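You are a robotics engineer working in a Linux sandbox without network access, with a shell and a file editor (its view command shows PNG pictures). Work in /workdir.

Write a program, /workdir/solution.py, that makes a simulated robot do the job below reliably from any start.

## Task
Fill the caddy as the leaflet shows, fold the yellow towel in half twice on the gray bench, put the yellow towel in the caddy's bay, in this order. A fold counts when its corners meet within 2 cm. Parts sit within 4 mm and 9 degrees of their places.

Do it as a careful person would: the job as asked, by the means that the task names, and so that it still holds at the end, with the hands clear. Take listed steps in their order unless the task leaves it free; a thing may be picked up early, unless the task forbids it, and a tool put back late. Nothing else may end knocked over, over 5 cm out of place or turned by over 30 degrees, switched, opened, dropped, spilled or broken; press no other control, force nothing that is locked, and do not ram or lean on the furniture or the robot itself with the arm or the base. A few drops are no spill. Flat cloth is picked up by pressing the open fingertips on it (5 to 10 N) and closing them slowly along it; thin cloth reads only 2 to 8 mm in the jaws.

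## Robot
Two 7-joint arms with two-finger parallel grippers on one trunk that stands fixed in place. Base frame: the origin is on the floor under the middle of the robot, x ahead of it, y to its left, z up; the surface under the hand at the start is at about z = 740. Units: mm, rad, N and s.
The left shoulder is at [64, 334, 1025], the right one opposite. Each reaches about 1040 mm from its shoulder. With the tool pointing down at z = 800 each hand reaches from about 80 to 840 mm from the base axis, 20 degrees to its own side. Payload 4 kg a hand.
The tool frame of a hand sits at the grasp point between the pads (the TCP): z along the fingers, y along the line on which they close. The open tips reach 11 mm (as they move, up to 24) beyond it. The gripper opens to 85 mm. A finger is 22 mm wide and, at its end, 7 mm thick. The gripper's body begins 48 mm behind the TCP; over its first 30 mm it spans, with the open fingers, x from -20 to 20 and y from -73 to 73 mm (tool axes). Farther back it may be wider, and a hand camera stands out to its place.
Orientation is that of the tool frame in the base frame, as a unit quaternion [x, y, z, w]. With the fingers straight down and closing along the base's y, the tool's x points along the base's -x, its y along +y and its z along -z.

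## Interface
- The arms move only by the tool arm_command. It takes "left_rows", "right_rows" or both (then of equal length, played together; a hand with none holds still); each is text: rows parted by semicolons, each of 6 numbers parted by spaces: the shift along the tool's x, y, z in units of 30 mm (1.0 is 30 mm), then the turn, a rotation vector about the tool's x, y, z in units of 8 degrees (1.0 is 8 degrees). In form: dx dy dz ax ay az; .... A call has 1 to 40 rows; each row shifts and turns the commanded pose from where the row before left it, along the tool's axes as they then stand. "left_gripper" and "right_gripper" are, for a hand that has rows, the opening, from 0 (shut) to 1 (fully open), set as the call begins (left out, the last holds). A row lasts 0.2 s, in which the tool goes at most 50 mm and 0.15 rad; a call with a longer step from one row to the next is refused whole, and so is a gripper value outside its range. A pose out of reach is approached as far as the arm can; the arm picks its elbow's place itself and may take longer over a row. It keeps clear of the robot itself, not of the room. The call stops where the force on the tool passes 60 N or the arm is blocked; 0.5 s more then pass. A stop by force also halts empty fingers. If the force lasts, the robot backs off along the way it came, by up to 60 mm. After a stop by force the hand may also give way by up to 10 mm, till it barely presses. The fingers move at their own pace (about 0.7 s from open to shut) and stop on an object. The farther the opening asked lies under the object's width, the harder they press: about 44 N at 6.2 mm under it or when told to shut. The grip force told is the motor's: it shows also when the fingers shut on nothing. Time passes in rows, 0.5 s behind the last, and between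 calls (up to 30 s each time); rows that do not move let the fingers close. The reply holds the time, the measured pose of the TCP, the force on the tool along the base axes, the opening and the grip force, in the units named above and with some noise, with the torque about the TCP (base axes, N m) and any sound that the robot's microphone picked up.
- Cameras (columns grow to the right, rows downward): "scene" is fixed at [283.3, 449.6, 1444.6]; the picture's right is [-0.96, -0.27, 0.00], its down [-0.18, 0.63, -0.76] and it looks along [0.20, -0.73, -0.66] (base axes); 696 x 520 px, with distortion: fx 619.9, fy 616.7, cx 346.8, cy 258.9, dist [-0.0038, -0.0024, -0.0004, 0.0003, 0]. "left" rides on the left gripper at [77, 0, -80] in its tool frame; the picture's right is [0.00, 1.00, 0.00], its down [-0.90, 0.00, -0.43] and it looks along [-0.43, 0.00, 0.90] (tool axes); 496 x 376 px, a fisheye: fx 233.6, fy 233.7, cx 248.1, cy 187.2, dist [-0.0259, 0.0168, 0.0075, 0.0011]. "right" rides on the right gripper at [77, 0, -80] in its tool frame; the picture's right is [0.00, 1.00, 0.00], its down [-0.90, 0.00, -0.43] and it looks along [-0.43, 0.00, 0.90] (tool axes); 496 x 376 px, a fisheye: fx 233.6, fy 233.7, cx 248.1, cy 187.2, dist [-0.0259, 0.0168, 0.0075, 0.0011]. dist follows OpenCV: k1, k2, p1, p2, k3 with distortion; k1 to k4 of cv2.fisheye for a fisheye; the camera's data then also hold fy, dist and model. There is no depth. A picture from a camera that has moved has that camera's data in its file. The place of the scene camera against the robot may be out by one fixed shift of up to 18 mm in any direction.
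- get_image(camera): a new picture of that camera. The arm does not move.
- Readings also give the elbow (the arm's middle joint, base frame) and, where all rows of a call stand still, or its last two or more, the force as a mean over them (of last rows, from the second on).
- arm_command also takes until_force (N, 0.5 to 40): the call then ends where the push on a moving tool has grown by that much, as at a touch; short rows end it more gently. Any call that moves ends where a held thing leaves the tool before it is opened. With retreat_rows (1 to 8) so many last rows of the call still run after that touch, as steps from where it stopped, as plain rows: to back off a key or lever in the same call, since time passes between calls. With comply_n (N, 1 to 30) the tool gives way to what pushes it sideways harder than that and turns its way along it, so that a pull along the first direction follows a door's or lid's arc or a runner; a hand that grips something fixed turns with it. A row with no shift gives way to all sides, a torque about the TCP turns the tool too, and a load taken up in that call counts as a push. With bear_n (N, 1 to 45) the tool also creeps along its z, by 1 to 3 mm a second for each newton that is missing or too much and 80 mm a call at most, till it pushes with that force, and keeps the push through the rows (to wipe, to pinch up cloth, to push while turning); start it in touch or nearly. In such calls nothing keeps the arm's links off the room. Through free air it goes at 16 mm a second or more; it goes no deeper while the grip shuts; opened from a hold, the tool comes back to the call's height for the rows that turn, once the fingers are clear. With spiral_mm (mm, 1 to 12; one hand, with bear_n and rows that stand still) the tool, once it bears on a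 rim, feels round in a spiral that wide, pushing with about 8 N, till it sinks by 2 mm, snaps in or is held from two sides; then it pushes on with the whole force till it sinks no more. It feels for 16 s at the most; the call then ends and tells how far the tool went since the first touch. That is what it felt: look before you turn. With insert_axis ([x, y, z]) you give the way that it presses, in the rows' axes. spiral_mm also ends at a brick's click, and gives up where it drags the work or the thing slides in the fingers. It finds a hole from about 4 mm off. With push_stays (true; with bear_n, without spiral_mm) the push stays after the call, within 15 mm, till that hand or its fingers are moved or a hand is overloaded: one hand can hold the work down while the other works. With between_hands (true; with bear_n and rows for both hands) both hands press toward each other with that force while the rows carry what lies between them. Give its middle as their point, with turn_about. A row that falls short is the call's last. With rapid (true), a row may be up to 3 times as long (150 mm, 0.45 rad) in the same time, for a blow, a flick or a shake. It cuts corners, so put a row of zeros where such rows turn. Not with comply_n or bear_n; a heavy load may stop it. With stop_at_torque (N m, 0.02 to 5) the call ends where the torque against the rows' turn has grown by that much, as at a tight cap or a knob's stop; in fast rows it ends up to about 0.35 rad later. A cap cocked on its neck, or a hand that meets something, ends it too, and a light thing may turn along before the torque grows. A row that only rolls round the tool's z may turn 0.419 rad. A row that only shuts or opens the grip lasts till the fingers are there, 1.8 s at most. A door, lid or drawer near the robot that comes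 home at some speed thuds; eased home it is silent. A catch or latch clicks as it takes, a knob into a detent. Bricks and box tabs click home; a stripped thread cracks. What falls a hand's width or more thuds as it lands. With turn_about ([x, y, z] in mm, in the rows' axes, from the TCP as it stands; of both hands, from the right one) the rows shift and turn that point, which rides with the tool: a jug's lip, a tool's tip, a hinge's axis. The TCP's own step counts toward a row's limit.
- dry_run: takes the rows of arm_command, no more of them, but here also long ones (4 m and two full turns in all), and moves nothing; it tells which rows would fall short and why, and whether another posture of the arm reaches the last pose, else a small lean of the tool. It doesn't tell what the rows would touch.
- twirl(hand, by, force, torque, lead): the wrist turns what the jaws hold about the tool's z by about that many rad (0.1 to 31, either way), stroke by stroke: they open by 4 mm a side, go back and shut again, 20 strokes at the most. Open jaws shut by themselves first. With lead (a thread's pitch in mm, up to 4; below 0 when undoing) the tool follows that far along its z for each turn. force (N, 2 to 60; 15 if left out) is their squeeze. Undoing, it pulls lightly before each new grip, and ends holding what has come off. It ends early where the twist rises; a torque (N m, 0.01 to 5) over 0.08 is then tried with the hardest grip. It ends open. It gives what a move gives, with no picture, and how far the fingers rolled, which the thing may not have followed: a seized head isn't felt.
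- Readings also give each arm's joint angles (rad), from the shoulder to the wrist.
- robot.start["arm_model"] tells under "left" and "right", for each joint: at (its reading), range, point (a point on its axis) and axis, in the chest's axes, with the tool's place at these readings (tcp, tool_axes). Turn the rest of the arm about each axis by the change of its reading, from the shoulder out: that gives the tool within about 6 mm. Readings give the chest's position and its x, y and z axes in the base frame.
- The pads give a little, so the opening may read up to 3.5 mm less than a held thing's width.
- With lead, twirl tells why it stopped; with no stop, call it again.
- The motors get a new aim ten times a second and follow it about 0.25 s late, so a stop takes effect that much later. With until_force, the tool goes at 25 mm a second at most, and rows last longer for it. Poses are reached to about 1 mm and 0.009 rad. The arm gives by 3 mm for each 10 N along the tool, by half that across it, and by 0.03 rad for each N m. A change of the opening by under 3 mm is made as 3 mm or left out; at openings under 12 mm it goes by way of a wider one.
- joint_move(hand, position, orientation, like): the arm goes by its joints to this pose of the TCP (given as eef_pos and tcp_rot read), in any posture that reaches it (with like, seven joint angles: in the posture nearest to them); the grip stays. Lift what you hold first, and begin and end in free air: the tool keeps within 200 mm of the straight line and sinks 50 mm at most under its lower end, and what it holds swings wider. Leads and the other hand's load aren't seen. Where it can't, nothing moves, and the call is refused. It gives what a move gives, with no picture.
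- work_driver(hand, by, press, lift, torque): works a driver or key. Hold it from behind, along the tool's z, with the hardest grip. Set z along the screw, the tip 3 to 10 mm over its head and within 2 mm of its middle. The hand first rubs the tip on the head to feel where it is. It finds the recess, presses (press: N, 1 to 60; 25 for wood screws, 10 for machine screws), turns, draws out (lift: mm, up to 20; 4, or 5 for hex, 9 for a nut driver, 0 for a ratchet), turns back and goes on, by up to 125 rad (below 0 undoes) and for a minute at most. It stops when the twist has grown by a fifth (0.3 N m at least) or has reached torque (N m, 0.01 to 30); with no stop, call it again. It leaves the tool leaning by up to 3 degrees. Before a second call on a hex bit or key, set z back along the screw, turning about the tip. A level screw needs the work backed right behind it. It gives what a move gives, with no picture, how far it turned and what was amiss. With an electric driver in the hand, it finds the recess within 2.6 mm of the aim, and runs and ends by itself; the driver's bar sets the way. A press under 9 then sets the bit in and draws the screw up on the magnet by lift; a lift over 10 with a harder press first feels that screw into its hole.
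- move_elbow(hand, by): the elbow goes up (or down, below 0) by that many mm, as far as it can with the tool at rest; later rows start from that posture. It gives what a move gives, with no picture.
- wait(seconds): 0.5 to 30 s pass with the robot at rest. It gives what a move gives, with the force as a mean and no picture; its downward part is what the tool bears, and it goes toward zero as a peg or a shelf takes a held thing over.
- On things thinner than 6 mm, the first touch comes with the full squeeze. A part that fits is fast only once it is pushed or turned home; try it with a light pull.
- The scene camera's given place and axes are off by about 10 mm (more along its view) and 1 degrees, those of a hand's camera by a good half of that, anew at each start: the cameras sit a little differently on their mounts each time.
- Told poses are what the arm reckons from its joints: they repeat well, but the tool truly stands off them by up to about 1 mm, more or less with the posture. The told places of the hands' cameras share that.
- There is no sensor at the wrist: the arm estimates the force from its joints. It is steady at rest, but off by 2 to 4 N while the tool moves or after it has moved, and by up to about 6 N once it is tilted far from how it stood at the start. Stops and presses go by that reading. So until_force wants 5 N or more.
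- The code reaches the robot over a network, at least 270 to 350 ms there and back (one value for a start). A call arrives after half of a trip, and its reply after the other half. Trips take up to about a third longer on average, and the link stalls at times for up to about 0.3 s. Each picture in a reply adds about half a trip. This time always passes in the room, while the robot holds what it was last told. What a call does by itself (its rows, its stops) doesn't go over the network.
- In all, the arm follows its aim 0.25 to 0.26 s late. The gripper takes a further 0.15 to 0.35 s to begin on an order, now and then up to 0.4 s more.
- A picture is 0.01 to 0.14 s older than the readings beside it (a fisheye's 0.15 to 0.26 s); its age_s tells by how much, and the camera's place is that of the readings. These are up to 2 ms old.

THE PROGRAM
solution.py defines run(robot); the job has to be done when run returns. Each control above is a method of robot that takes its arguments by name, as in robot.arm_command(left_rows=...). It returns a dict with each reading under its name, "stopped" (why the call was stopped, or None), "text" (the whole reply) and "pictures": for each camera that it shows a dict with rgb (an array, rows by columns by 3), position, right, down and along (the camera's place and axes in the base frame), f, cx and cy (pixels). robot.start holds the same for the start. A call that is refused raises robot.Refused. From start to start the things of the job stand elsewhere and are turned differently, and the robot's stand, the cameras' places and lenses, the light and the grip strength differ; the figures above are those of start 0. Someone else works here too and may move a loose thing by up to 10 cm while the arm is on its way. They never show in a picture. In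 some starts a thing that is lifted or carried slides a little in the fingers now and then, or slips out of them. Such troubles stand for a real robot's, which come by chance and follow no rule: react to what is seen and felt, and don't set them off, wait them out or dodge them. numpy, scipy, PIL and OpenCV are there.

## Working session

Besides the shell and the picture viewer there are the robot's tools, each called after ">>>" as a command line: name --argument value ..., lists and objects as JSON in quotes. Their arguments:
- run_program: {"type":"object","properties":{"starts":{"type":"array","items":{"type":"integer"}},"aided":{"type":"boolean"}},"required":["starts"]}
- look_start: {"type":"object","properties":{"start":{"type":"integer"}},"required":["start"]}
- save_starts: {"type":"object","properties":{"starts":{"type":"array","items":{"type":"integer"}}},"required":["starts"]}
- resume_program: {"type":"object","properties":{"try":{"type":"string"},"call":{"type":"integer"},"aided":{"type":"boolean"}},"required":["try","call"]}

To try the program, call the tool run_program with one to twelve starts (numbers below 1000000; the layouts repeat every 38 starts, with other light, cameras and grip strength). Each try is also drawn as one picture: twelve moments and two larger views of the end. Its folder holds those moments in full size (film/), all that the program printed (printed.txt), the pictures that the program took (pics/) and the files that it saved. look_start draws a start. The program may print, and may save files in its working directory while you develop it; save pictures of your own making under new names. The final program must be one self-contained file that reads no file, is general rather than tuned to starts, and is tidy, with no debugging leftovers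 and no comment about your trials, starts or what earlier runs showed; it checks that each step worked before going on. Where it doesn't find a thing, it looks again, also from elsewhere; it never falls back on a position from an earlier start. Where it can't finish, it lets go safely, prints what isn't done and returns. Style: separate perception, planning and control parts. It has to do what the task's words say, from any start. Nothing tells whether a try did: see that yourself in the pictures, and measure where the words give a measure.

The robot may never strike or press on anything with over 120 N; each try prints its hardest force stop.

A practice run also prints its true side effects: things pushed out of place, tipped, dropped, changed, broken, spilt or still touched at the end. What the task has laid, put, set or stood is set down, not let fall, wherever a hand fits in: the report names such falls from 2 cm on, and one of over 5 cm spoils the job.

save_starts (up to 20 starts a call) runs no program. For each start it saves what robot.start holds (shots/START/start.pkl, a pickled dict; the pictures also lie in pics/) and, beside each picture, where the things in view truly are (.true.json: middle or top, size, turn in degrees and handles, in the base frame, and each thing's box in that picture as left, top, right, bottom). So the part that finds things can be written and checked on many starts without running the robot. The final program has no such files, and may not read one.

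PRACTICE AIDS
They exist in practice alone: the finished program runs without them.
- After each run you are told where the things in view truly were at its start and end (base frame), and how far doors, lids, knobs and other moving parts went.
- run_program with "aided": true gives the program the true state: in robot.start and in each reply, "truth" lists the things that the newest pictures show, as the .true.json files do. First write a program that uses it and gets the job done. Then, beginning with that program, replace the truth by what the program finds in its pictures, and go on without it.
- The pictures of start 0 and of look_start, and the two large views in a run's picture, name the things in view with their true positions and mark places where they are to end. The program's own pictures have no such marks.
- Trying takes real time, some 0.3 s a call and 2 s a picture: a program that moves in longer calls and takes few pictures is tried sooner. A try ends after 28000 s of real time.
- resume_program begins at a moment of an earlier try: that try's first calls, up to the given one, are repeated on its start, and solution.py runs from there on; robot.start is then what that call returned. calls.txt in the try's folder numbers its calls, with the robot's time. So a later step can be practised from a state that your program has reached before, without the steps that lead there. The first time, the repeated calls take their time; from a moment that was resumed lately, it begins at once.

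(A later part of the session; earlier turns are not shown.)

View /workdir/tmp/m.png

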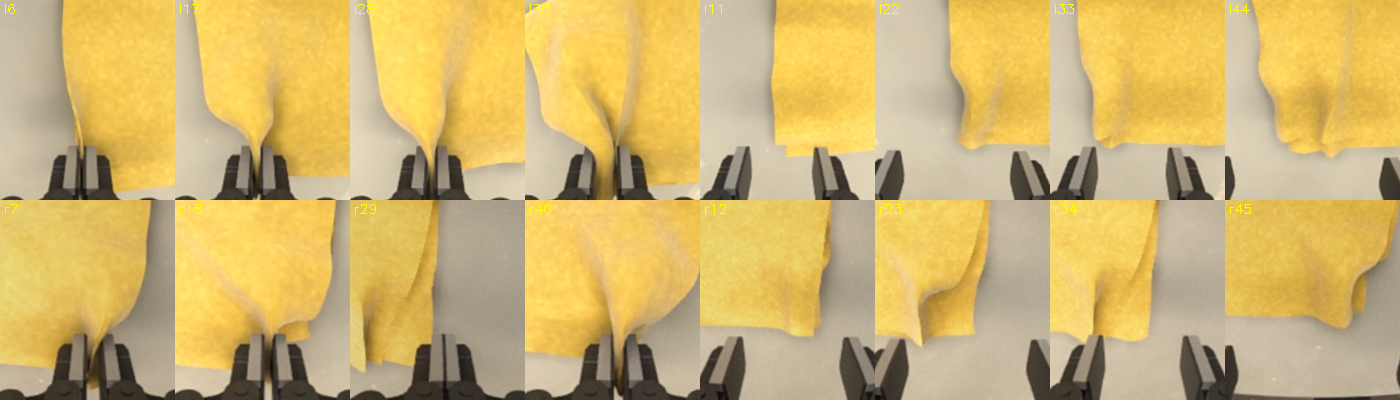

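```bash
cd /workdir; ls; wc -l src/*.py exp/*.py; cat build.sh lg.sh
```

```text
__pycache__
build.sh
camlib.py
dev.py
exp
kin.py
lg.sh
lib0.py
lib1.py
montage.py
pics
runs
sheet.py
shots
solution.py
src
start0
tab.py
tmp
top.py
vw.py
    10 src/00_head.py
   106 src/10_geom.py
   136 src/15_models.py
   176 src/20_view.py
   235 src/22_furniture.py
   293 src/24_parts.py
   189 src/26_scene.py
   106 src/30_kin.py
   102 src/32_room.py
   182 src/34_grips.py
   155 src/40_arm.py
   109 src/42_survey.py
   163 src/44_pack.py
    33 src/90_dev.py
    27 exp/_tw.py
    22 exp/data1.py
    36 exp/fill.py
    15 exp/prof.py
    15 exp/steps.py
    25 exp/t1.py
    23 exp/t2.py
    17 exp/t3.py
    16 exp/t4.py
  2191 total
#!/bin/bash
# build.sh [experiment...]: concatenate the sources into solution.py
cd /workdir
if [ -n "$1" ]; then cat $(ls src/[0-8]*.py) src/90_dev.py $(for e in "$@"; do echo exp/$e.py; done) > solution.py; else cat $(ls src/[0-8]*.py) > solution.py; fi
python3 -m py_compile solution.py && wc -l solution.py
#!/bin/bash
# lg.sh RUN [pattern]: summary lines of a run's log
d=$(ls -d /workdir/runs/$1* | head -${3:-9}); for r in $d; do echo "== ${r##*/}"; grep -- "${2:-^!!}" $r/log.txt | cut -c1-200; done
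```

```bash
cd /workdir; cat src/00_head.py src/10_geom.py src/15_models.py src/20_view.py
```

```text
"""Fill the caddy, fold the yellow towel twice on the bench and lay it in the caddy's bay."""
import itertools
from dataclasses import dataclass, replace
from functools import lru_cache, partial

import cv2
import numpy as np
from scipy.optimize import least_squares, minimize
from scipy.spatial.transform import Rotation

# ============================================================================
# Geometry helpers (mm; angles in degrees unless they are joint angles)
# ============================================================================

UP = np.array([0.0, 0.0, 1.0])


def vec(*values):
    return np.array(values, float)


def unit(v):
    v = np.asarray(v, float)
    return v / (np.linalg.norm(v, axis=-1, keepdims=True) + 1e-12)


def distance(a, b):
    return float(np.linalg.norm(np.subtract(a, b)))


def wrap(angle, period=360.0):
    return (angle + period / 2) % period - period / 2


def bearing(v):
    return float(np.degrees(np.arctan2(v[1], v[0])))


def heading(angle):
    return vec(np.cos(np.radians(angle)), np.sin(np.radians(angle)), 0.0)


def at_height(point, z):
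    return vec(point[0], point[1], z)


def rot_z(angle):
    c, s = np.cos(np.radians(angle)), np.sin(np.radians(angle))
    return np.array([[c, -s, 0], [s, c, 0], [0, 0, 1]])


def rot_y(angle):
    c, s = np.cos(np.radians(angle)), np.sin(np.radians(angle))
    return np.array([[c, 0, s], [0, 1, 0], [-s, 0, c]])


def rot_x(angle):
    c, s = np.cos(np.radians(angle)), np.sin(np.radians(angle))
    return np.array([[1, 0, 0], [0, c, -s], [0, s, c]])


def rot_vector(v):
    """Rotation matrix of a rotation vector in rad."""
    return cv2.Rodrigues(np.asarray(v, float))[0]


def swing_between(a, b):
    """The shortest rotation vector that turns one unit vector into another."""
    axis = np.cross(a, b)
    return unit(axis) * np.arctan2(np.linalg.norm(axis), a @ b)


def hand_down(facing, lean=0.0):
    """Tool axes with the fingers down and the camera on the side `facing`.

    A positive lean swings the fingers toward that side and the camera up.
    """
    return rot_z(facing) @ rot_y(-lean) @ np.diag([1.0, -1.0, -1.0])


class Pose:
    """A rigid frame: origin p, and axes in the columns of R."""

    def __init__(self, p, R=None):
        self.p = np.array(p, float)
        self.R = np.eye(3) if R is None else np.array(R, float)

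    def __matmul__(self, other):
        return Pose(self.p + self.R @ other.p, self.R @ other.R)

    def inverse(self):
        return Pose(-self.R.T @ self.p, self.R.T)

    def apply(self, points):
        return np.asarray(points, float) @ self.R.T + self.p

    def local(self, points):
        return (np.asarray(points, float) - self.p) @ self.R

    def shifted(self, shift):
        return Pose(self.p + shift, self.R)

    def turned(self, R, about):
        return Pose(about + R @ (self.p - about), R @ self.R)

    def at_height(self, z):
        return Pose(at_height(self.p, z), self.R)

    def backed(self, length):
        return Pose(self.p - length * self.R[:, 2], self.R)

    @property
    def yaw(self):
        return bearing(self.R[:, 0])


# ============================================================================
# Models: the shapes of the things and of the hand
# ============================================================================

BENCH_Z = 740.0
BENCH_SIZE = (780.0, 1380.0)
WALL_TOP = 1500.0
SAFE_Z = 1040.0                # at this height a hand may swing freely
HANDY_PLACE = vec(520, -500)   # where the right hand works most freely

# The caddy's frame stands on the bench in its middle; x points from the insert to the bay.
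CADDY_HALF = (156.0, 106.0)
WALL = 6.0
RIM_Z, INSERT_Z, FLOOR_Z = BENCH_Z + 30, BENCH_Z + 20.5, BENCH_Z + 6
INSERT_END = -40.0
BAY_MIDDLE = vec(55, 0, 0)

# The drying board's frame stands on the bench in its middle; x points to the rack of ribs.
BOARD_HALF = (165.0, 80.0)
BOARD_Z, RACK_Z = BENCH_Z + 9, BENCH_Z + 29
RACK = (38.0, 158.0, -50.0, 50.0)
BRUSH_BLOCK = (-150.0, -120.0, 25.0, 55.0)

# The leaflet's frame stands on the bench under its middle; x points away from the reader.
LEAFLET_HALF = (97.0, 210.0)
LEAFLET_HEIGHT = 265.0

BLADE_LENGTH = 80.0
FULL_OPENING = 85.0
CAMERA_AT = vec(77, 0, -80)
CAMERA_AIM = unit(vec(-0.3, 0, 0.95))  # a line of sight well clear of the fingers


def turned(*profile):
    """Vertices of a round convex piece from (radius, height) pairs."""
    angles = np.linspace(0, 2 * np.pi, 24, endpoint=False)
    return np.vstack([np.c_[r * np.cos(angles), r * np.sin(angles), np.full(24, z)] for r, z in profile])


def box_corners(x0, x1, y0, y1, z0, z1):
    return np.array(list(itertools.product((x0, x1), (y0, y1), (z0, z1))), float)


def rib_blade():
    outline = ((-40, 0), (-40, 21), (-28, 39), (-19, 48.5), (-11, 50.5), (28, 54.5), (34, 53.7),
               (38, 51), (40, 46), (40, 21), (40, 0))
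    return np.array([(x, y, z) for y, z in outline for x in (-3, 3)], float)


@dataclass(frozen=True, eq=False)
class Part:
    """A part of the kit. Its frame stands in the middle of its foot, turned like the caddy's."""
    name: str
    pieces: tuple      # convex pieces as (vertices, colour)
    hole: tuple        # x, y and the half sizes of its hole in the caddy's frame
    turns: int         # how many ways round it fits its hole; 0 if it is round
    holds: tuple       # heights at which the pads may hold it, and its width there; the best first
    lying: float       # tilt of its axis when it lies on its side
    stand: tuple = ()  # x, y of its stand on the drying board

    @property
    def vertices(self):
        return np.vstack([vertices for vertices, _ in self.pieces])

    @property
    def height(self):
        return float(self.vertices[:, 2].max())

    @property
    def middle(self):
        return vec(0, 0, self.height / 2)

    @property
    def mark(self):
        """The colour by which it is best found."""
        return next(colour for _, colour in self.pieces if colour != "white")

    @property
    def is_blade(self):
        return self.turns == 1

    @property
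    def is_reversible(self):
        return len(self.pieces) == 1 and not self.turns

    def has_flats(self, height):
        return self.turns == 4 and height < self.pieces[0][0][:, 2].max()

    def shapes(self, pose):
        return [pose.apply(vertices) for vertices, _ in self.pieces]


def rib(colour, slot, stand):
    return Part(f"{colour} rib", ((rib_blade(), colour),), (slot, 50.2, 4, 41), 1, ((37, 6),), 90, (stand, 0))


def knob(colour):
    return (turned((7.5, 20), (7, 33)), colour), (turned((7, 33), (9.6, 41), (9.6, 48), (8, 52)), colour)


# The leaflet's steps, in its order.
KIT = (
    rib("red", -54.5, 55), rib("blue", -94.3, 141), rib("bamboo", -134.2, 98),
    Part("slip jar", ((turned((18, 0), (18, 40)), "white"), (turned((18.5, 40), (18.5, 50)), "blue")),
         (-64.6, -20.8, 19, 19), 0, ((34, 37), (41, 37), (15, 36)), 89.3),
    Part("texture roller", ((turned((9.8, 0), (9.8, 66)), "orange"),),
         (-59.7, -82.6, 11, 11), 0, ((44, 20), (54, 20), (33, 20)), 90),
    Part("round stamp", ((turned((13, 0), (13, 20)), "brown"), *knob("brown")),
         (-128.5, -16.7, 14, 14), 0, ((39, 20), (44, 20), (10, 26)), 96.9),
    Part("square stamp", ((box_corners(-11, 11, -11, 11, 0, 20), "black"), *knob("black")),
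         (-128.4, -79.6, 12, 12), 4, ((39, 20), (44, 20), (10, 22)), 92.9),
    Part("slip brush", ((turned((5, 0), (5, 103)), "bamboo"), (turned((5.4, 103), (5.4, 112)), "black"),
                        (turned((5, 112), (6, 120), (4, 131), (0.5, 140)), "white")),
         (-95.6, -52.7, 6, 6), 0, ((88, 11), (96, 11), (60, 11), (25, 11)), 89.5, (-135, 40)),
)


def fingertip_reach(opening):
    """How far the fingertips stand beyond the TCP."""
    return float(np.sqrt(57.15 ** 2 - (opening / 2 - 5.5) ** 2) - 32.8)


def hand_boxes(opening):
    """The hand as boxes (x0, x1, y0, y1, z0, z1) in the tool frame; the two pads come first."""
    gap, tip = opening / 2, fingertip_reach(opening)
    finger = [(-11, 11, gap, gap + 7, tip - 38, tip),
              (-7.5, 7.5, gap + 7, gap + 13.5, tip - 38, tip - 6),
              (-19, 19, gap, gap + 34, tip - 54, tip - 38),
              (-19, 19, min(gap, 22), min(gap + 54, 73), -100, tip - 54)]
    boxes = [box for x0, x1, y0, y1, z0, z1 in finger
             for box in ((x0, x1, y0, y1, z0, z1), (x0, x1, -y1, -y0, z0, z1))]
    return np.array(boxes + [(-19, 19, -45, 45, -100, -48), (-58, -30, -19, 19, -120, -80),
                             (35, 98, -17, 17, -125, -84), (30, 80, -48, 48, -175, -136),
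                             (-36, 36, -38, 38, -260, -98), (-48, 48, -48, 48, -360, -260)], float)


# ============================================================================
# Perception: pictures
# ============================================================================

# Mean and spread of log(red / green), log(blue / green) and log(brightness), against the bench's.
COLOURS = {
    "bench": ((0.0, 0.0, -0.06), (0.03, 0.035, 0.17)),
    "wood": ((0.18, -0.28, 0.0), (0.05, 0.06, 0.28)),
    "shaded wood": ((0.28, -0.45, -0.7), (0.08, 0.08, 0.3)),
    "green": ((-0.36, -0.19, -0.35), (0.09, 0.07, 0.4)),
    "yellow": ((0.16, -0.68, -0.15), (0.08, 0.17, 0.35)),
    "red": ((0.93, -0.16, -0.55), (0.17, 0.08, 0.32)),
    "orange": ((0.54, -0.33, -0.37), (0.09, 0.07, 0.27)),
    "blue": ((-0.3, 0.42, -0.33), (0.13, 0.1, 0.33)),
    "bamboo": ((0.17, -0.35, -0.15), (0.065, 0.07, 0.35)),
    "brown": ((0.26, -0.17, -0.8), (0.065, 0.09, 0.33)),
    "black": ((0.07, -0.04, -0.95), (0.055, 0.075, 0.36)),
    "white": ((0.02, -0.01, 0.15), (0.04, 0.045, 0.2)),
}
BACKDROP = ("bench", "wood", "green", "yellow")
WOODS = ("wood", "shaded wood")
DARKS = ("black", "brown", "shaded wood")  # these tint one another
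DISTINCT = ("bench", "green", "yellow", "red", "orange", "blue", "brown", "black")


class View:
    """A picture of a hand's fisheye camera, with the camera's place corrected by `mount`."""

    def __init__(self, picture, mount, tool, opening):
        self.rgb = np.asarray(picture["rgb"], np.float32)
        self.focal = vec(picture["f"], picture["fy"])
        self.centre = vec(picture["cx"], picture["cy"])
        self.dist = np.array(picture["dist"], float)
        axes = np.array([picture["right"], picture["down"], picture["along"]], float).T
        self.told = Pose(picture["position"], Rotation.from_matrix(axes).as_matrix())
        self.tool, self.opening = tool, opening
        self._fits, self._tone, self._slopes = {}, None, None
        self.set_mount(mount)

    def set_mount(self, mount):
        self.camera = self.told @ Pose(mount[:3], rot_vector(np.radians(mount[3:])))
        self._margin = 3 if mount.any() else 41
        self._clear = self._ground = None

    def _stretch(self, angle):
        square, k = angle * angle, self.dist
        return 1 + square * (k[0] + square * (k[1] + square * (k[2] + square * k[3])))

    def project(self, points):
        local = self.camera.local(points)
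        off_axis = np.hypot(local[..., 0], local[..., 1]) + 1e-9
        angle = np.minimum(np.arctan2(off_axis, local[..., 2]), 1.5)
        return local[..., :2] * (angle * self._stretch(angle) / off_axis)[..., None] * self.focal + self.centre

    def rays(self, pixels):
        flat = (np.asarray(pixels, float) - self.centre) / self.focal
        radius = angle = np.linalg.norm(flat, axis=-1, keepdims=True) + 1e-9
        for _ in range(6):
            angle = radius / self._stretch(angle)
        return np.concatenate([flat * np.sin(angle) / radius, np.cos(angle)], axis=-1) @ self.camera.R.T

    def on_level(self, pixels, z):
        rays = self.rays(pixels)
        return self.camera.p + rays * (z - self.camera.p[2]) / np.minimum(rays[..., 2:], -0.05)

    def cover(self, shapes, grow=1):
        """Mask of the picture that convex shapes (each a set of points) take up."""
        mask = np.zeros(self.rgb.shape[:2], np.uint8)
        for points in shapes:
            if len(points) == 8 and np.ptp(points, axis=0).max() > 100:
                points = np.linspace(points[:, None], points[None], 7).reshape(-1, 3)
            fill_hull(mask, self.project(points), 1)
        return cv2.dilate(mask, np.ones((grow, grow), np.uint8)) > 0

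    @property
    def clear(self):
        """1 where the picture shows the room, 0 on the hand and outside the lens."""
        if self._clear is None:
            rows, columns = np.indices(self.rgb.shape[:2])
            lens = np.hypot(columns - self.centre[0], rows - self.centre[1]) < 1.04 * self.focal[0]
            hand = self.cover([self.tool.apply(box_corners(*box)) for box in hand_boxes(self.opening)[:9]],
                              self._margin)
            self._clear = (lens & ~hand).astype(np.float32)
        return self._clear

    @property
    def ground(self):
        """For each pixel, where its ray meets the bench's level."""
        if self._ground is None:
            self._ground = self.on_level(np.dstack(np.indices(self.rgb.shape[:2])[::-1]), BENCH_Z)
        return self._ground

    @property
    def tone(self):
        """The picture in the terms of COLOURS."""
        if self._tone is None:
            red, green, blue = cv2.split(cv2.GaussianBlur(self.rgb, (0, 0), 0.7) + 6)
            light = (red + green + blue) / 3
            tone = np.log(cv2.merge([red / green, blue / green, light]))
            gray = (self.clear > 0) & (light > 80) & (np.maximum(red, green) < 255)
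            usual = vec(0.07, -0.13, np.log(170))
            for spread in (0.2, 0.08, 0.05):
                gray &= np.abs(tone[..., :2] - usual[:2]).max(axis=-1) < spread
                if gray.sum() > 200:
                    usual = np.median(tone[gray], axis=0)
            self._tone = tone - usual.astype(np.float32)
        return self._tone

    @property
    def slopes(self):
        """The picture's gradients along its columns and rows."""
        if self._slopes is None:
            self._slopes = np.gradient(cv2.GaussianBlur(self.rgb, (0, 0), 0.9), axis=(1, 0))
        return self._slopes

    def fit(self, colour):
        """Log likelihood of each pixel under one colour."""
        if colour not in self._fits:
            mean, spread = (np.array(values, np.float32) for values in COLOURS[colour])
            miss = (((self.tone - mean) / spread) ** 2).sum(axis=-1)
            self._fits[colour] = -4.5 * np.log1p(miss / 6) - np.log(spread).sum()
        return self._fits[colour]

    def evidence(self, colour, rivals):
        """From -1 to 1 for each pixel: does it show this colour rather than a rival? 0 where unseen."""
        best = np.max([self.fit(rival) - 1.5 * ({colour, rival} <= set(DARKS)) for rival in rivals if rival != colour],
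                      axis=0)
        return np.tanh((self.fit(colour) - np.maximum(best, -1.0)) / 3) * self.clear

    def sample(self, image, points):
        return sample(image, self.project(points))


def sample(image, pixels):
    """Values of an image at pixels (n, m, 2); 0 outside of it."""
    return cv2.remap(image, np.asarray(pixels, np.float32), None, cv2.INTER_LINEAR)


def fill_hull(image, pixels, value):
    hull = cv2.convexHull(np.asarray(pixels, np.float32))
    cv2.fillConvexPoly(image, np.round(hull * 16).astype(np.int32), value, shift=4)


def disc(radius):
    size = 2 * int(radius) + 1
    return cv2.getStructuringElement(cv2.MORPH_ELLIPSE, (size, size))


class Grid:
    """A level raster in some frame; rows run along its x, columns along its y."""

    def __init__(self, x0, x1, y0, y1, step, frame=None):
        self.step, self.origin = step, vec(x0, y0)
        self.frame = frame or Pose(np.zeros(3))
        self.x, self.y = np.meshgrid(np.arange(x0, x1, step), np.arange(y0, y1, step), indexing="ij")

    def points(self, z):
        return self.frame.apply(np.dstack([self.x, self.y, np.full(self.x.shape, z - self.frame.p[2])]))

    def place(self, row, column, z=BENCH_Z):
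        return at_height(self.frame.apply(np.r_[self.origin + self.step * vec(row, column), 0]), z)

    def inside(self, x0, x1, y0, y1):
        return (self.x >= x0) & (self.x <= x1) & (self.y >= y0) & (self.y <= y1)

    def evidence(self, views, colour, z, rivals=BACKDROP):
        """Mean evidence for a colour at height z over the views that see each cell."""
        points, total, weight = self.points(z), 0.0, 1e-3
        for view in views:
            pixels = view.project(points)
            steep = np.clip(unit(view.camera.p - points)[..., 2], 0, 1) ** 3
            total = total + steep * sample(view.evidence(colour, rivals), pixels)
            weight = weight + steep * sample(view.clear, pixels)
        return (total / weight).astype(np.float32)
```

```bash
cd /workdir; cat src/30_kin.py src/32_room.py src/40_arm.py
```

```text
# ============================================================================
# Planning: the arm's reach
# ============================================================================

class Reach:
    """Closed-form kinematics of one arm (shoulder, elbow and wrist as points)."""

    def __init__(self, model, chest):
        points = np.array(model["point"], float) + chest
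        self.limit = np.array(model["range"], float)[:, 1]
        self.shoulder = at_height(points[0], points[1][2])
        self.upper = distance(points[3], points[1])
        self.fore = distance(points[5], points[3])
        self.hand = distance(np.add(model["tcp"], chest), points[5])
        mirror = np.sign(model["axis"][0][2])
        self.sign = vec(mirror, 1, -mirror, 1, -mirror, 1, -mirror)

    def joints(self, p, R, swivel=0.0):
        """Joint angles for tool poses (n, 3) and (n, 3, 3), and the wrist's span."""
        to_wrist = p - self.hand * R[:, :, 2] - self.shoulder
        span = np.linalg.norm(to_wrist, axis=1)
        along = to_wrist / span[:, None]
        d = np.clip(span, self.upper - self.fore + 1, self.upper + self.fore - 0.1)
        rise = np.arccos((self.upper ** 2 + d ** 2 - self.fore ** 2) / (2 * self.upper * d))[:, None]
        above = unit(UP - along * along[:, 2:])
        out = np.cos(swivel) * above + np.sin(swivel) * np.cross(along, above)
        upper = np.cos(rise) * along + np.sin(rise) * out
        fore = unit(along * d[:, None] - self.upper * upper)
        hinge = unit(np.cross(upper, fore))
        wrist = np.stack([np.cross(hinge, fore), hinge, fore], axis=1) @ R
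        ahead = np.where(np.sum(upper[:, :2] * along[:, :2], axis=1) < 0, -1.0, 1.0)
        base = np.arctan2(ahead * upper[:, 1], ahead * upper[:, 0])
        side = np.stack([-np.sin(base), np.cos(base), 0 * base], axis=1)
        twist = np.arctan2(np.sum(np.cross(side, hinge) * upper, axis=1), np.sum(side * hinge, axis=1))
        q = np.stack([base, ahead * np.arccos(upper[:, 2]), twist,
                      np.arccos(np.clip(np.sum(upper * fore, axis=1), -1, 1)),
                      np.arctan2(wrist[:, 1, 2], wrist[:, 0, 2]), np.arccos(np.clip(wrist[:, 2, 2], -1, 1)),
                      np.arctan2(-wrist[:, 2, 1], wrist[:, 2, 0])], axis=1)
        return q * self.sign, span

    def slack(self, q, span):
        """How far postures are from the arm's limits, in rad (100 mm of span count as 1)."""
        room = self.limit - np.abs(q)
        room[:, [4, 6]] -= 0.25
        return np.minimum(room.min(axis=1), (self.upper + self.fore - 6 - span) / 100)

    def flipped(self, q):
        """The same tool poses with the wrist bent the other way."""
        other = q * vec(1, 1, 1, 1, 1, -1, 1)
        other[:, [4, 6]] = wrap(other[:, [4, 6]] + np.pi, 2 * np.pi)
        return other

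    def posture(self, poses):
        """The least twisted posture for each pose, and its slack."""
        q, span = self.joints(*stacked(poses))
        q = np.where(np.abs(q[:, 4:5]) > 1.9, self.flipped(q), q)
        return q, self.slack(q, span)

    def ease(self, poses):
        return float(self.posture(poses)[1].min())

    def follow(self, poses, now):
        """Least slack along a dense path that begins at joint angles `now`, and its last posture."""
        q, span = self.joints(*stacked(poses))
        last = np.array(now, float)
        for i, options in enumerate(np.stack([q, self.flipped(q)], axis=1)):
            options[:, [4, 6]] = last[[4, 6]] + wrap(options[:, [4, 6]] - last[[4, 6]], 2 * np.pi)
            last = q[i] = options[np.argmin(np.abs(options - last)[:, 4:].sum(axis=1))]
        slack = self.slack(q, span)
        return float(slack[min(len(slack) - 1, 3):].min()), last

    def way(self, start, goals, now, step=48.0):
        """A dense path through poses that rolls the wrist the way it has room for, and its least slack."""
        path, least = [], np.inf
        for goal in goals:
            legs = [between(start, goal, rows_needed(start, goal, step, way), way) for way in (False, True)]
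            outcomes = [self.follow(leg, now) for leg in legs]
            way = int(outcomes[0][0] < 0.05 and outcomes[1][0] > outcomes[0][0] + 0.1)
            path += legs[way] + [goal]
            start, now, least = goal, outcomes[way][1], min(least, outcomes[way][0])
        return path, least


def stacked(poses):
    return np.array([pose.p for pose in poses]), np.array([pose.R for pose in poses])


def between(start, end, count, long_way=False):
    """Poses after `start` up to `end`: a straight line, a swing of the fingers and a roll about them."""
    swing, roll = swing_and_roll(start, end, long_way)
    return [Pose(start.p + (end.p - start.p) * s, rot_vector(swing * s) @ start.R @ rot_z(roll * s))
            for s in np.arange(1, count + 1) / count]


def swing_and_roll(start, end, long_way=False):
    swing = swing_between(start.R[:, 2], end.R[:, 2])
    roll = bearing(((rot_vector(swing) @ start.R).T @ end.R)[:, 0])
    return swing, roll - np.copysign(360.0, roll) if long_way else roll


def rows_needed(start, end, step, long_way=False, turn=0.14):
    swing, roll = swing_and_roll(start, end, long_way)
    angle = np.hypot(np.linalg.norm(swing), np.radians(roll))
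    return max(1, int(np.ceil(max(distance(start.p, end.p) / step, angle / turn))))


# ============================================================================
# Planning: room for the hand
# ============================================================================

def box_surface(box, spacing):
    axes = [np.linspace(low, high, int(np.ceil((high - low) / spacing)) + 1) for low, high in np.reshape(box, (3, 2))]
    points = np.stack(np.meshgrid(*axes, indexing="ij"), axis=-1)
    shell = np.ones(points.shape[:3], bool)
    shell[1:-1, 1:-1, 1:-1] = False
    return points[shell]


@lru_cache(maxsize=None)
def hand_points(opening):
    """Points on the fingers and on the rest of the hand, in the tool frame."""
    boxes = hand_boxes(opening)
    return (np.vstack([box_surface(box, 6) for box in boxes[:4]]),
            np.vstack([box_surface(box, 12) for box in boxes[4:]]))


class Relief:
    """The heights of all things on the bench, widened by several margins. What stays above it is free."""

    MARGINS = (1.0, 4.0, 8.0, 14.0)

    def __init__(self, scene, without=None, towel=True, extra=()):
        self.grid = Grid(0, 1300, -1200, 800, 2.0)
        top = np.full(self.grid.x.shape, BENCH_Z, np.float32)
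        shapes = [*scene.furniture(), *scene.part_shapes(without), *extra]
        for shape in sorted(shapes, key=lambda shape: shape[:, 2].max()):
            fill_hull(top, ((shape[:, :2] - self.grid.origin) / 2)[:, ::-1], float(shape[:, 2].max()))
        if towel:
            cloth = np.zeros_like(top)
            cloth[self.cells(scene.towel)] = scene.towel[:, 2]
            top = np.maximum(top, cv2.dilate(cloth, np.ones((3, 3))))
        walls = (self.grid.x > scene.bench[1] - 15) | (self.grid.y < scene.bench[2] + 15)
        self.tops = [np.where(walls, WALL_TOP, cv2.dilate(top, disc(margin / 2))) for margin in self.MARGINS]

    def cells(self, points):
        index = np.clip(np.round((points[..., :2] - self.grid.origin) / 2), 0, np.subtract(self.grid.x.shape, 1))
        return tuple(np.moveaxis(index.astype(int), -1, 0))

    def rise(self, poses, points):
        """For each margin and pose: how far points that ride on the pose must go up to be free."""
        p, R = stacked(poses)
        placed = points @ R.transpose(0, 2, 1) + p[:, None]
        cells = self.cells(placed)
        return np.array([(top[cells] - placed[..., 2]).max(axis=1) for top in self.tops])

    def free_spots(self, scene, count=7):
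        """Points of flat, bare tops with room round them, the handiest first."""
        inner = scene.on_bench(self.grid.points(BENCH_Z), 15)
        room = sum(2 * cv2.distanceTransform(np.uint8(inner & (self.tops[0] == level)), cv2.DIST_L2, 3)
                   for level in (BENCH_Z, BOARD_Z, FLOOR_Z))
        away = np.hypot(self.grid.x - HANDY_PLACE[0], self.grid.y - HANDY_PLACE[1])
        score = np.where(room > 45, np.minimum(room, 85) - 0.2 * away, -np.inf)
        for _ in range(count):
            cell = np.unravel_index(score.argmax(), score.shape)
            yield self.grid.place(*cell, self.tops[0][cell])
            score[np.hypot(self.grid.x - self.grid.x[cell], self.grid.y - self.grid.y[cell]) < 100] = -np.inf


def leg_over(reach, relief, start, goal, now, points):
    """Poses up, across and down to a goal that keep points of the tool frame over everything."""
    height = min(start.p[2], goal.p[2])
    for _ in range(3):
        stops = [pose.at_height(max(pose.p[2], height)) for pose in (start, goal)]
        across = [stops[0]] + reach.way(stops[0], stops[1:], now, 20.0)[0]
        lifts = relief.rise(across, points)[-1] + 12
        if lifts.max() < 1:
            return [stop for stop, end in zip(stops, (start, goal)) if stop.p[2] > end.p[2] + 1] + [goal]
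        height = max(pose.p[2] + lift for pose, lift in zip(across, lifts) if lift > 0)
    return None


def route(reach, relief, start, goal, now, opening, load=None, least_slack=-0.03):
    """A dense path to a goal that keeps the hand and its load over everything, or None if the arm has none."""
    points = np.vstack([*hand_points(round(opening)), *([] if load is None else [load])])
    middle = between(start, goal, 2)[0]
    inward = unit(at_height(reach.shoulder - middle.p, 0))
    neutral = hand_down(bearing(middle.R[:, 1]) + 90)
    best = (least_slack, None)
    for via in (None, Pose(middle.p, neutral), Pose(middle.p + 110 * inward, neutral), middle.shifted(-90 * inward)):
        ends = [start, goal] if via is None else [start, via.at_height(max(via.p[2], 900)), goal]
        legs = [leg_over(reach, relief, a, b, now, points) for a, b in zip(ends, ends[1:])]
        if all(legs):
            path, slack = reach.way(start, sum(legs, []), now)
            if slack > 0.03:
                return path
            best = max(best, (slack, path), key=lambda entry: entry[0])
    return best[1]


def overhead_poses(reach, pose):
    """Poses in reach, high enough to swing the hand freely, over a pose or drawn in from it."""
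    inward = unit(at_height(reach.shoulder - pose.p, 0))
    for pull in (0, 70, 140, 210, -80):
        high = pose.shifted(pull * inward).at_height(max(pose.p[2], SAFE_Z))
        if reach.ease([high]) > 0.1:
            yield high


# ============================================================================
# Control: the arms
# ============================================================================

class Trouble(Exception):
    """A step did not work out; the text says which and how."""


class Arm:
    """One arm, its gripper and its camera."""

    def __init__(self, rig, side):
        self.rig, self.side = rig, side
        start = rig.robot.start
        self.reach = Reach(start["arm_model"][side], np.array(start["chest position"], float))
        self.mount = np.zeros(6)
        self.aim = self.pose  # the pose that the motors were last sent to

    def _read(self, name):
        return self.rig.reading[f"{self.side}_{name}"]

    @property
    def pose(self):
        return Pose(self._read("eef_pos"), Rotation.from_quat(self._read("tcp_rot")).as_matrix())

    @property
    def joints(self):
        return np.array(self._read("joint angles"), float)

    @property
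    def force(self):
        return np.array(self._read("wrist_force"), float)

    @property
    def width(self):
        return float(self._read("width"))

    def holds(self):
        return self.width > 1.0 and self._read("finger_force") > 5

    def look(self):
        picture = self.rig.robot.get_image(camera=self.side)["pictures"][self.side]
        return View(picture, self.mount, self.pose, self.width)

    def move(self, *goals, **options):
        """Go through the poses in straight lines; tells why the motion stopped, or None."""
        return self.rig.move({self: goals}, **options)

    def shift(self, shift, **options):
        return self.move(self.aim.shifted(shift), **options)

    def hold_still(self, rows=1, opening=None, **options):
        return self.rig.play({self: [self.aim] * rows}, opening, 0, **options)

    def set_opening(self, opening):
        self.hold_still(1, opening)

    def go(self, goal, relief, opening=None, load=None):
        """Go to a pose over everything in the relief, with the points of a load in the tool frame."""
        self.raise_elbow()
        for by_joints in (False, True):
            if by_joints:
                self.move(next(overhead_poses(self.reach, self.pose), self.pose), opening=opening)
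                self.regroup(next(overhead_poses(self.reach, goal), goal), goal)
            path = route(self.reach, relief, self.aim, goal, self.joints, max(self.width, opening or 0), load,
                         -1.0 if by_joints else -0.03)
            if path:
                self.run(path, opening)
            if self.is_at(goal):
                return
        raise Trouble(f"the {self.side} arm cannot get to a pose")

    def raise_elbow(self):
        shoulder_angle = self.reach.posture([self.pose])[0][0, 1]
        sag = self.reach.shoulder[2] + self.reach.upper * np.cos(shoulder_angle) - self._read("elbow")[2]
        if sag > 30:
            self.rig.note(self.rig.robot.move_elbow(hand=self.side, by=float(sag)))

    def run(self, path, opening=None):
        stopped = self.rig.play({self: path}, opening)
        if stopped:
            raise Trouble(f"the {self.side} arm was stopped on its way: {stopped}")

    def look_at(self, point, camera, relief, facing=None):
        """A view of a point from about a place, or None if the arm can't get one."""
        pose = vantage(self.reach, relief, point, camera, self.joints, facing)
        if pose is None:
            return None
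        self.go(pose, relief)
        return self.look()

    def is_at(self, goal, slack=9.0):
        turn = Rotation.from_matrix(self.pose.R.T @ goal.R).magnitude()
        return distance(self.pose.p, goal.p) < slack and turn < 0.06

    def regroup(self, goal, onward=None):
        """Go to a pose by the joints, ending in a posture that is untwisted there or at an onward pose."""
        onward = onward or goal
        like = self.reach.follow(between(onward, goal, 12), self.reach.posture([onward])[0][0])[1]
        try:
            self.rig.note(self.rig.robot.joint_move(
                hand=self.side, position=goal.p.tolist(), like=like.tolist(),
                orientation=Rotation.from_matrix(goal.R).as_quat().tolist()))
        except self.rig.robot.Refused as refusal:
            raise Trouble(f"the {self.side} arm cannot reach a pose: {refusal}")


def row_text(start, end):
    step = start.inverse() @ end
    return " ".join(f"{x:.5f}" for x in (*step.p / 30, *Rotation.from_matrix(step.R).as_rotvec(degrees=True) / 8))


class Rig:
    """The link to the robot: turns paths into rows and keeps the newest reading."""

    def __init__(self, robot):
        self.robot, self.reading = robot, robot.start
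        self.left, self.right = Arm(self, "left"), Arm(self, "right")

    def other(self, arm):
        return self.left if arm is self.right else self.right

    def note(self, reading):
        """Take in a reading. An aim that its arm has not reached is given up; a near one is nudged toward it."""
        self.reading = reading
        for arm in (self.left, self.right):
            near = arm.is_at(arm.aim, 3.0)
            arm.aim = between(arm.aim, arm.pose, 4)[0] if near else arm.pose

    def play(self, paths, opening=None, settle=1, **options):
        """Run dense paths of equal length, one pose a row; tells why the motion stopped, or None."""
        paths = {arm: path + path[-1:] * settle for arm, path in paths.items()}
        for first in range(0, len(next(iter(paths.values()))), 40):
            for arm, path in paths.items():
                poses = [path[first - 1] if first else arm.aim] + path[first:first + 40]
                options[f"{arm.side}_rows"] = ";".join(row_text(a, b) for a, b in zip(poses, poses[1:]))
                arm.aim = poses[-1]
                if opening is not None:
                    options[f"{arm.side}_gripper"] = float(np.clip(opening / FULL_OPENING, 0, 1))
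            self.note(self.robot.arm_command(**options))
            if self.reading["stopped"]:
                return self.reading["stopped"]
        return None

    def move(self, goals, step=45.0, opening=None, settle=1, **options):
        """Take one or both hands through their poses, in step with each other."""
        paths, poses = {arm: [] for arm in goals}, {arm: arm.aim for arm in goals}
        for stage in zip(*goals.values()):
            count = max(rows_needed(poses[arm], goal, step) for arm, goal in zip(goals, stage))
            for arm, goal in zip(goals, stage):
                paths[arm] += between(poses[arm], goal, count)
                poses[arm] = goal
        return self.play(paths, opening, settle, **options)
```

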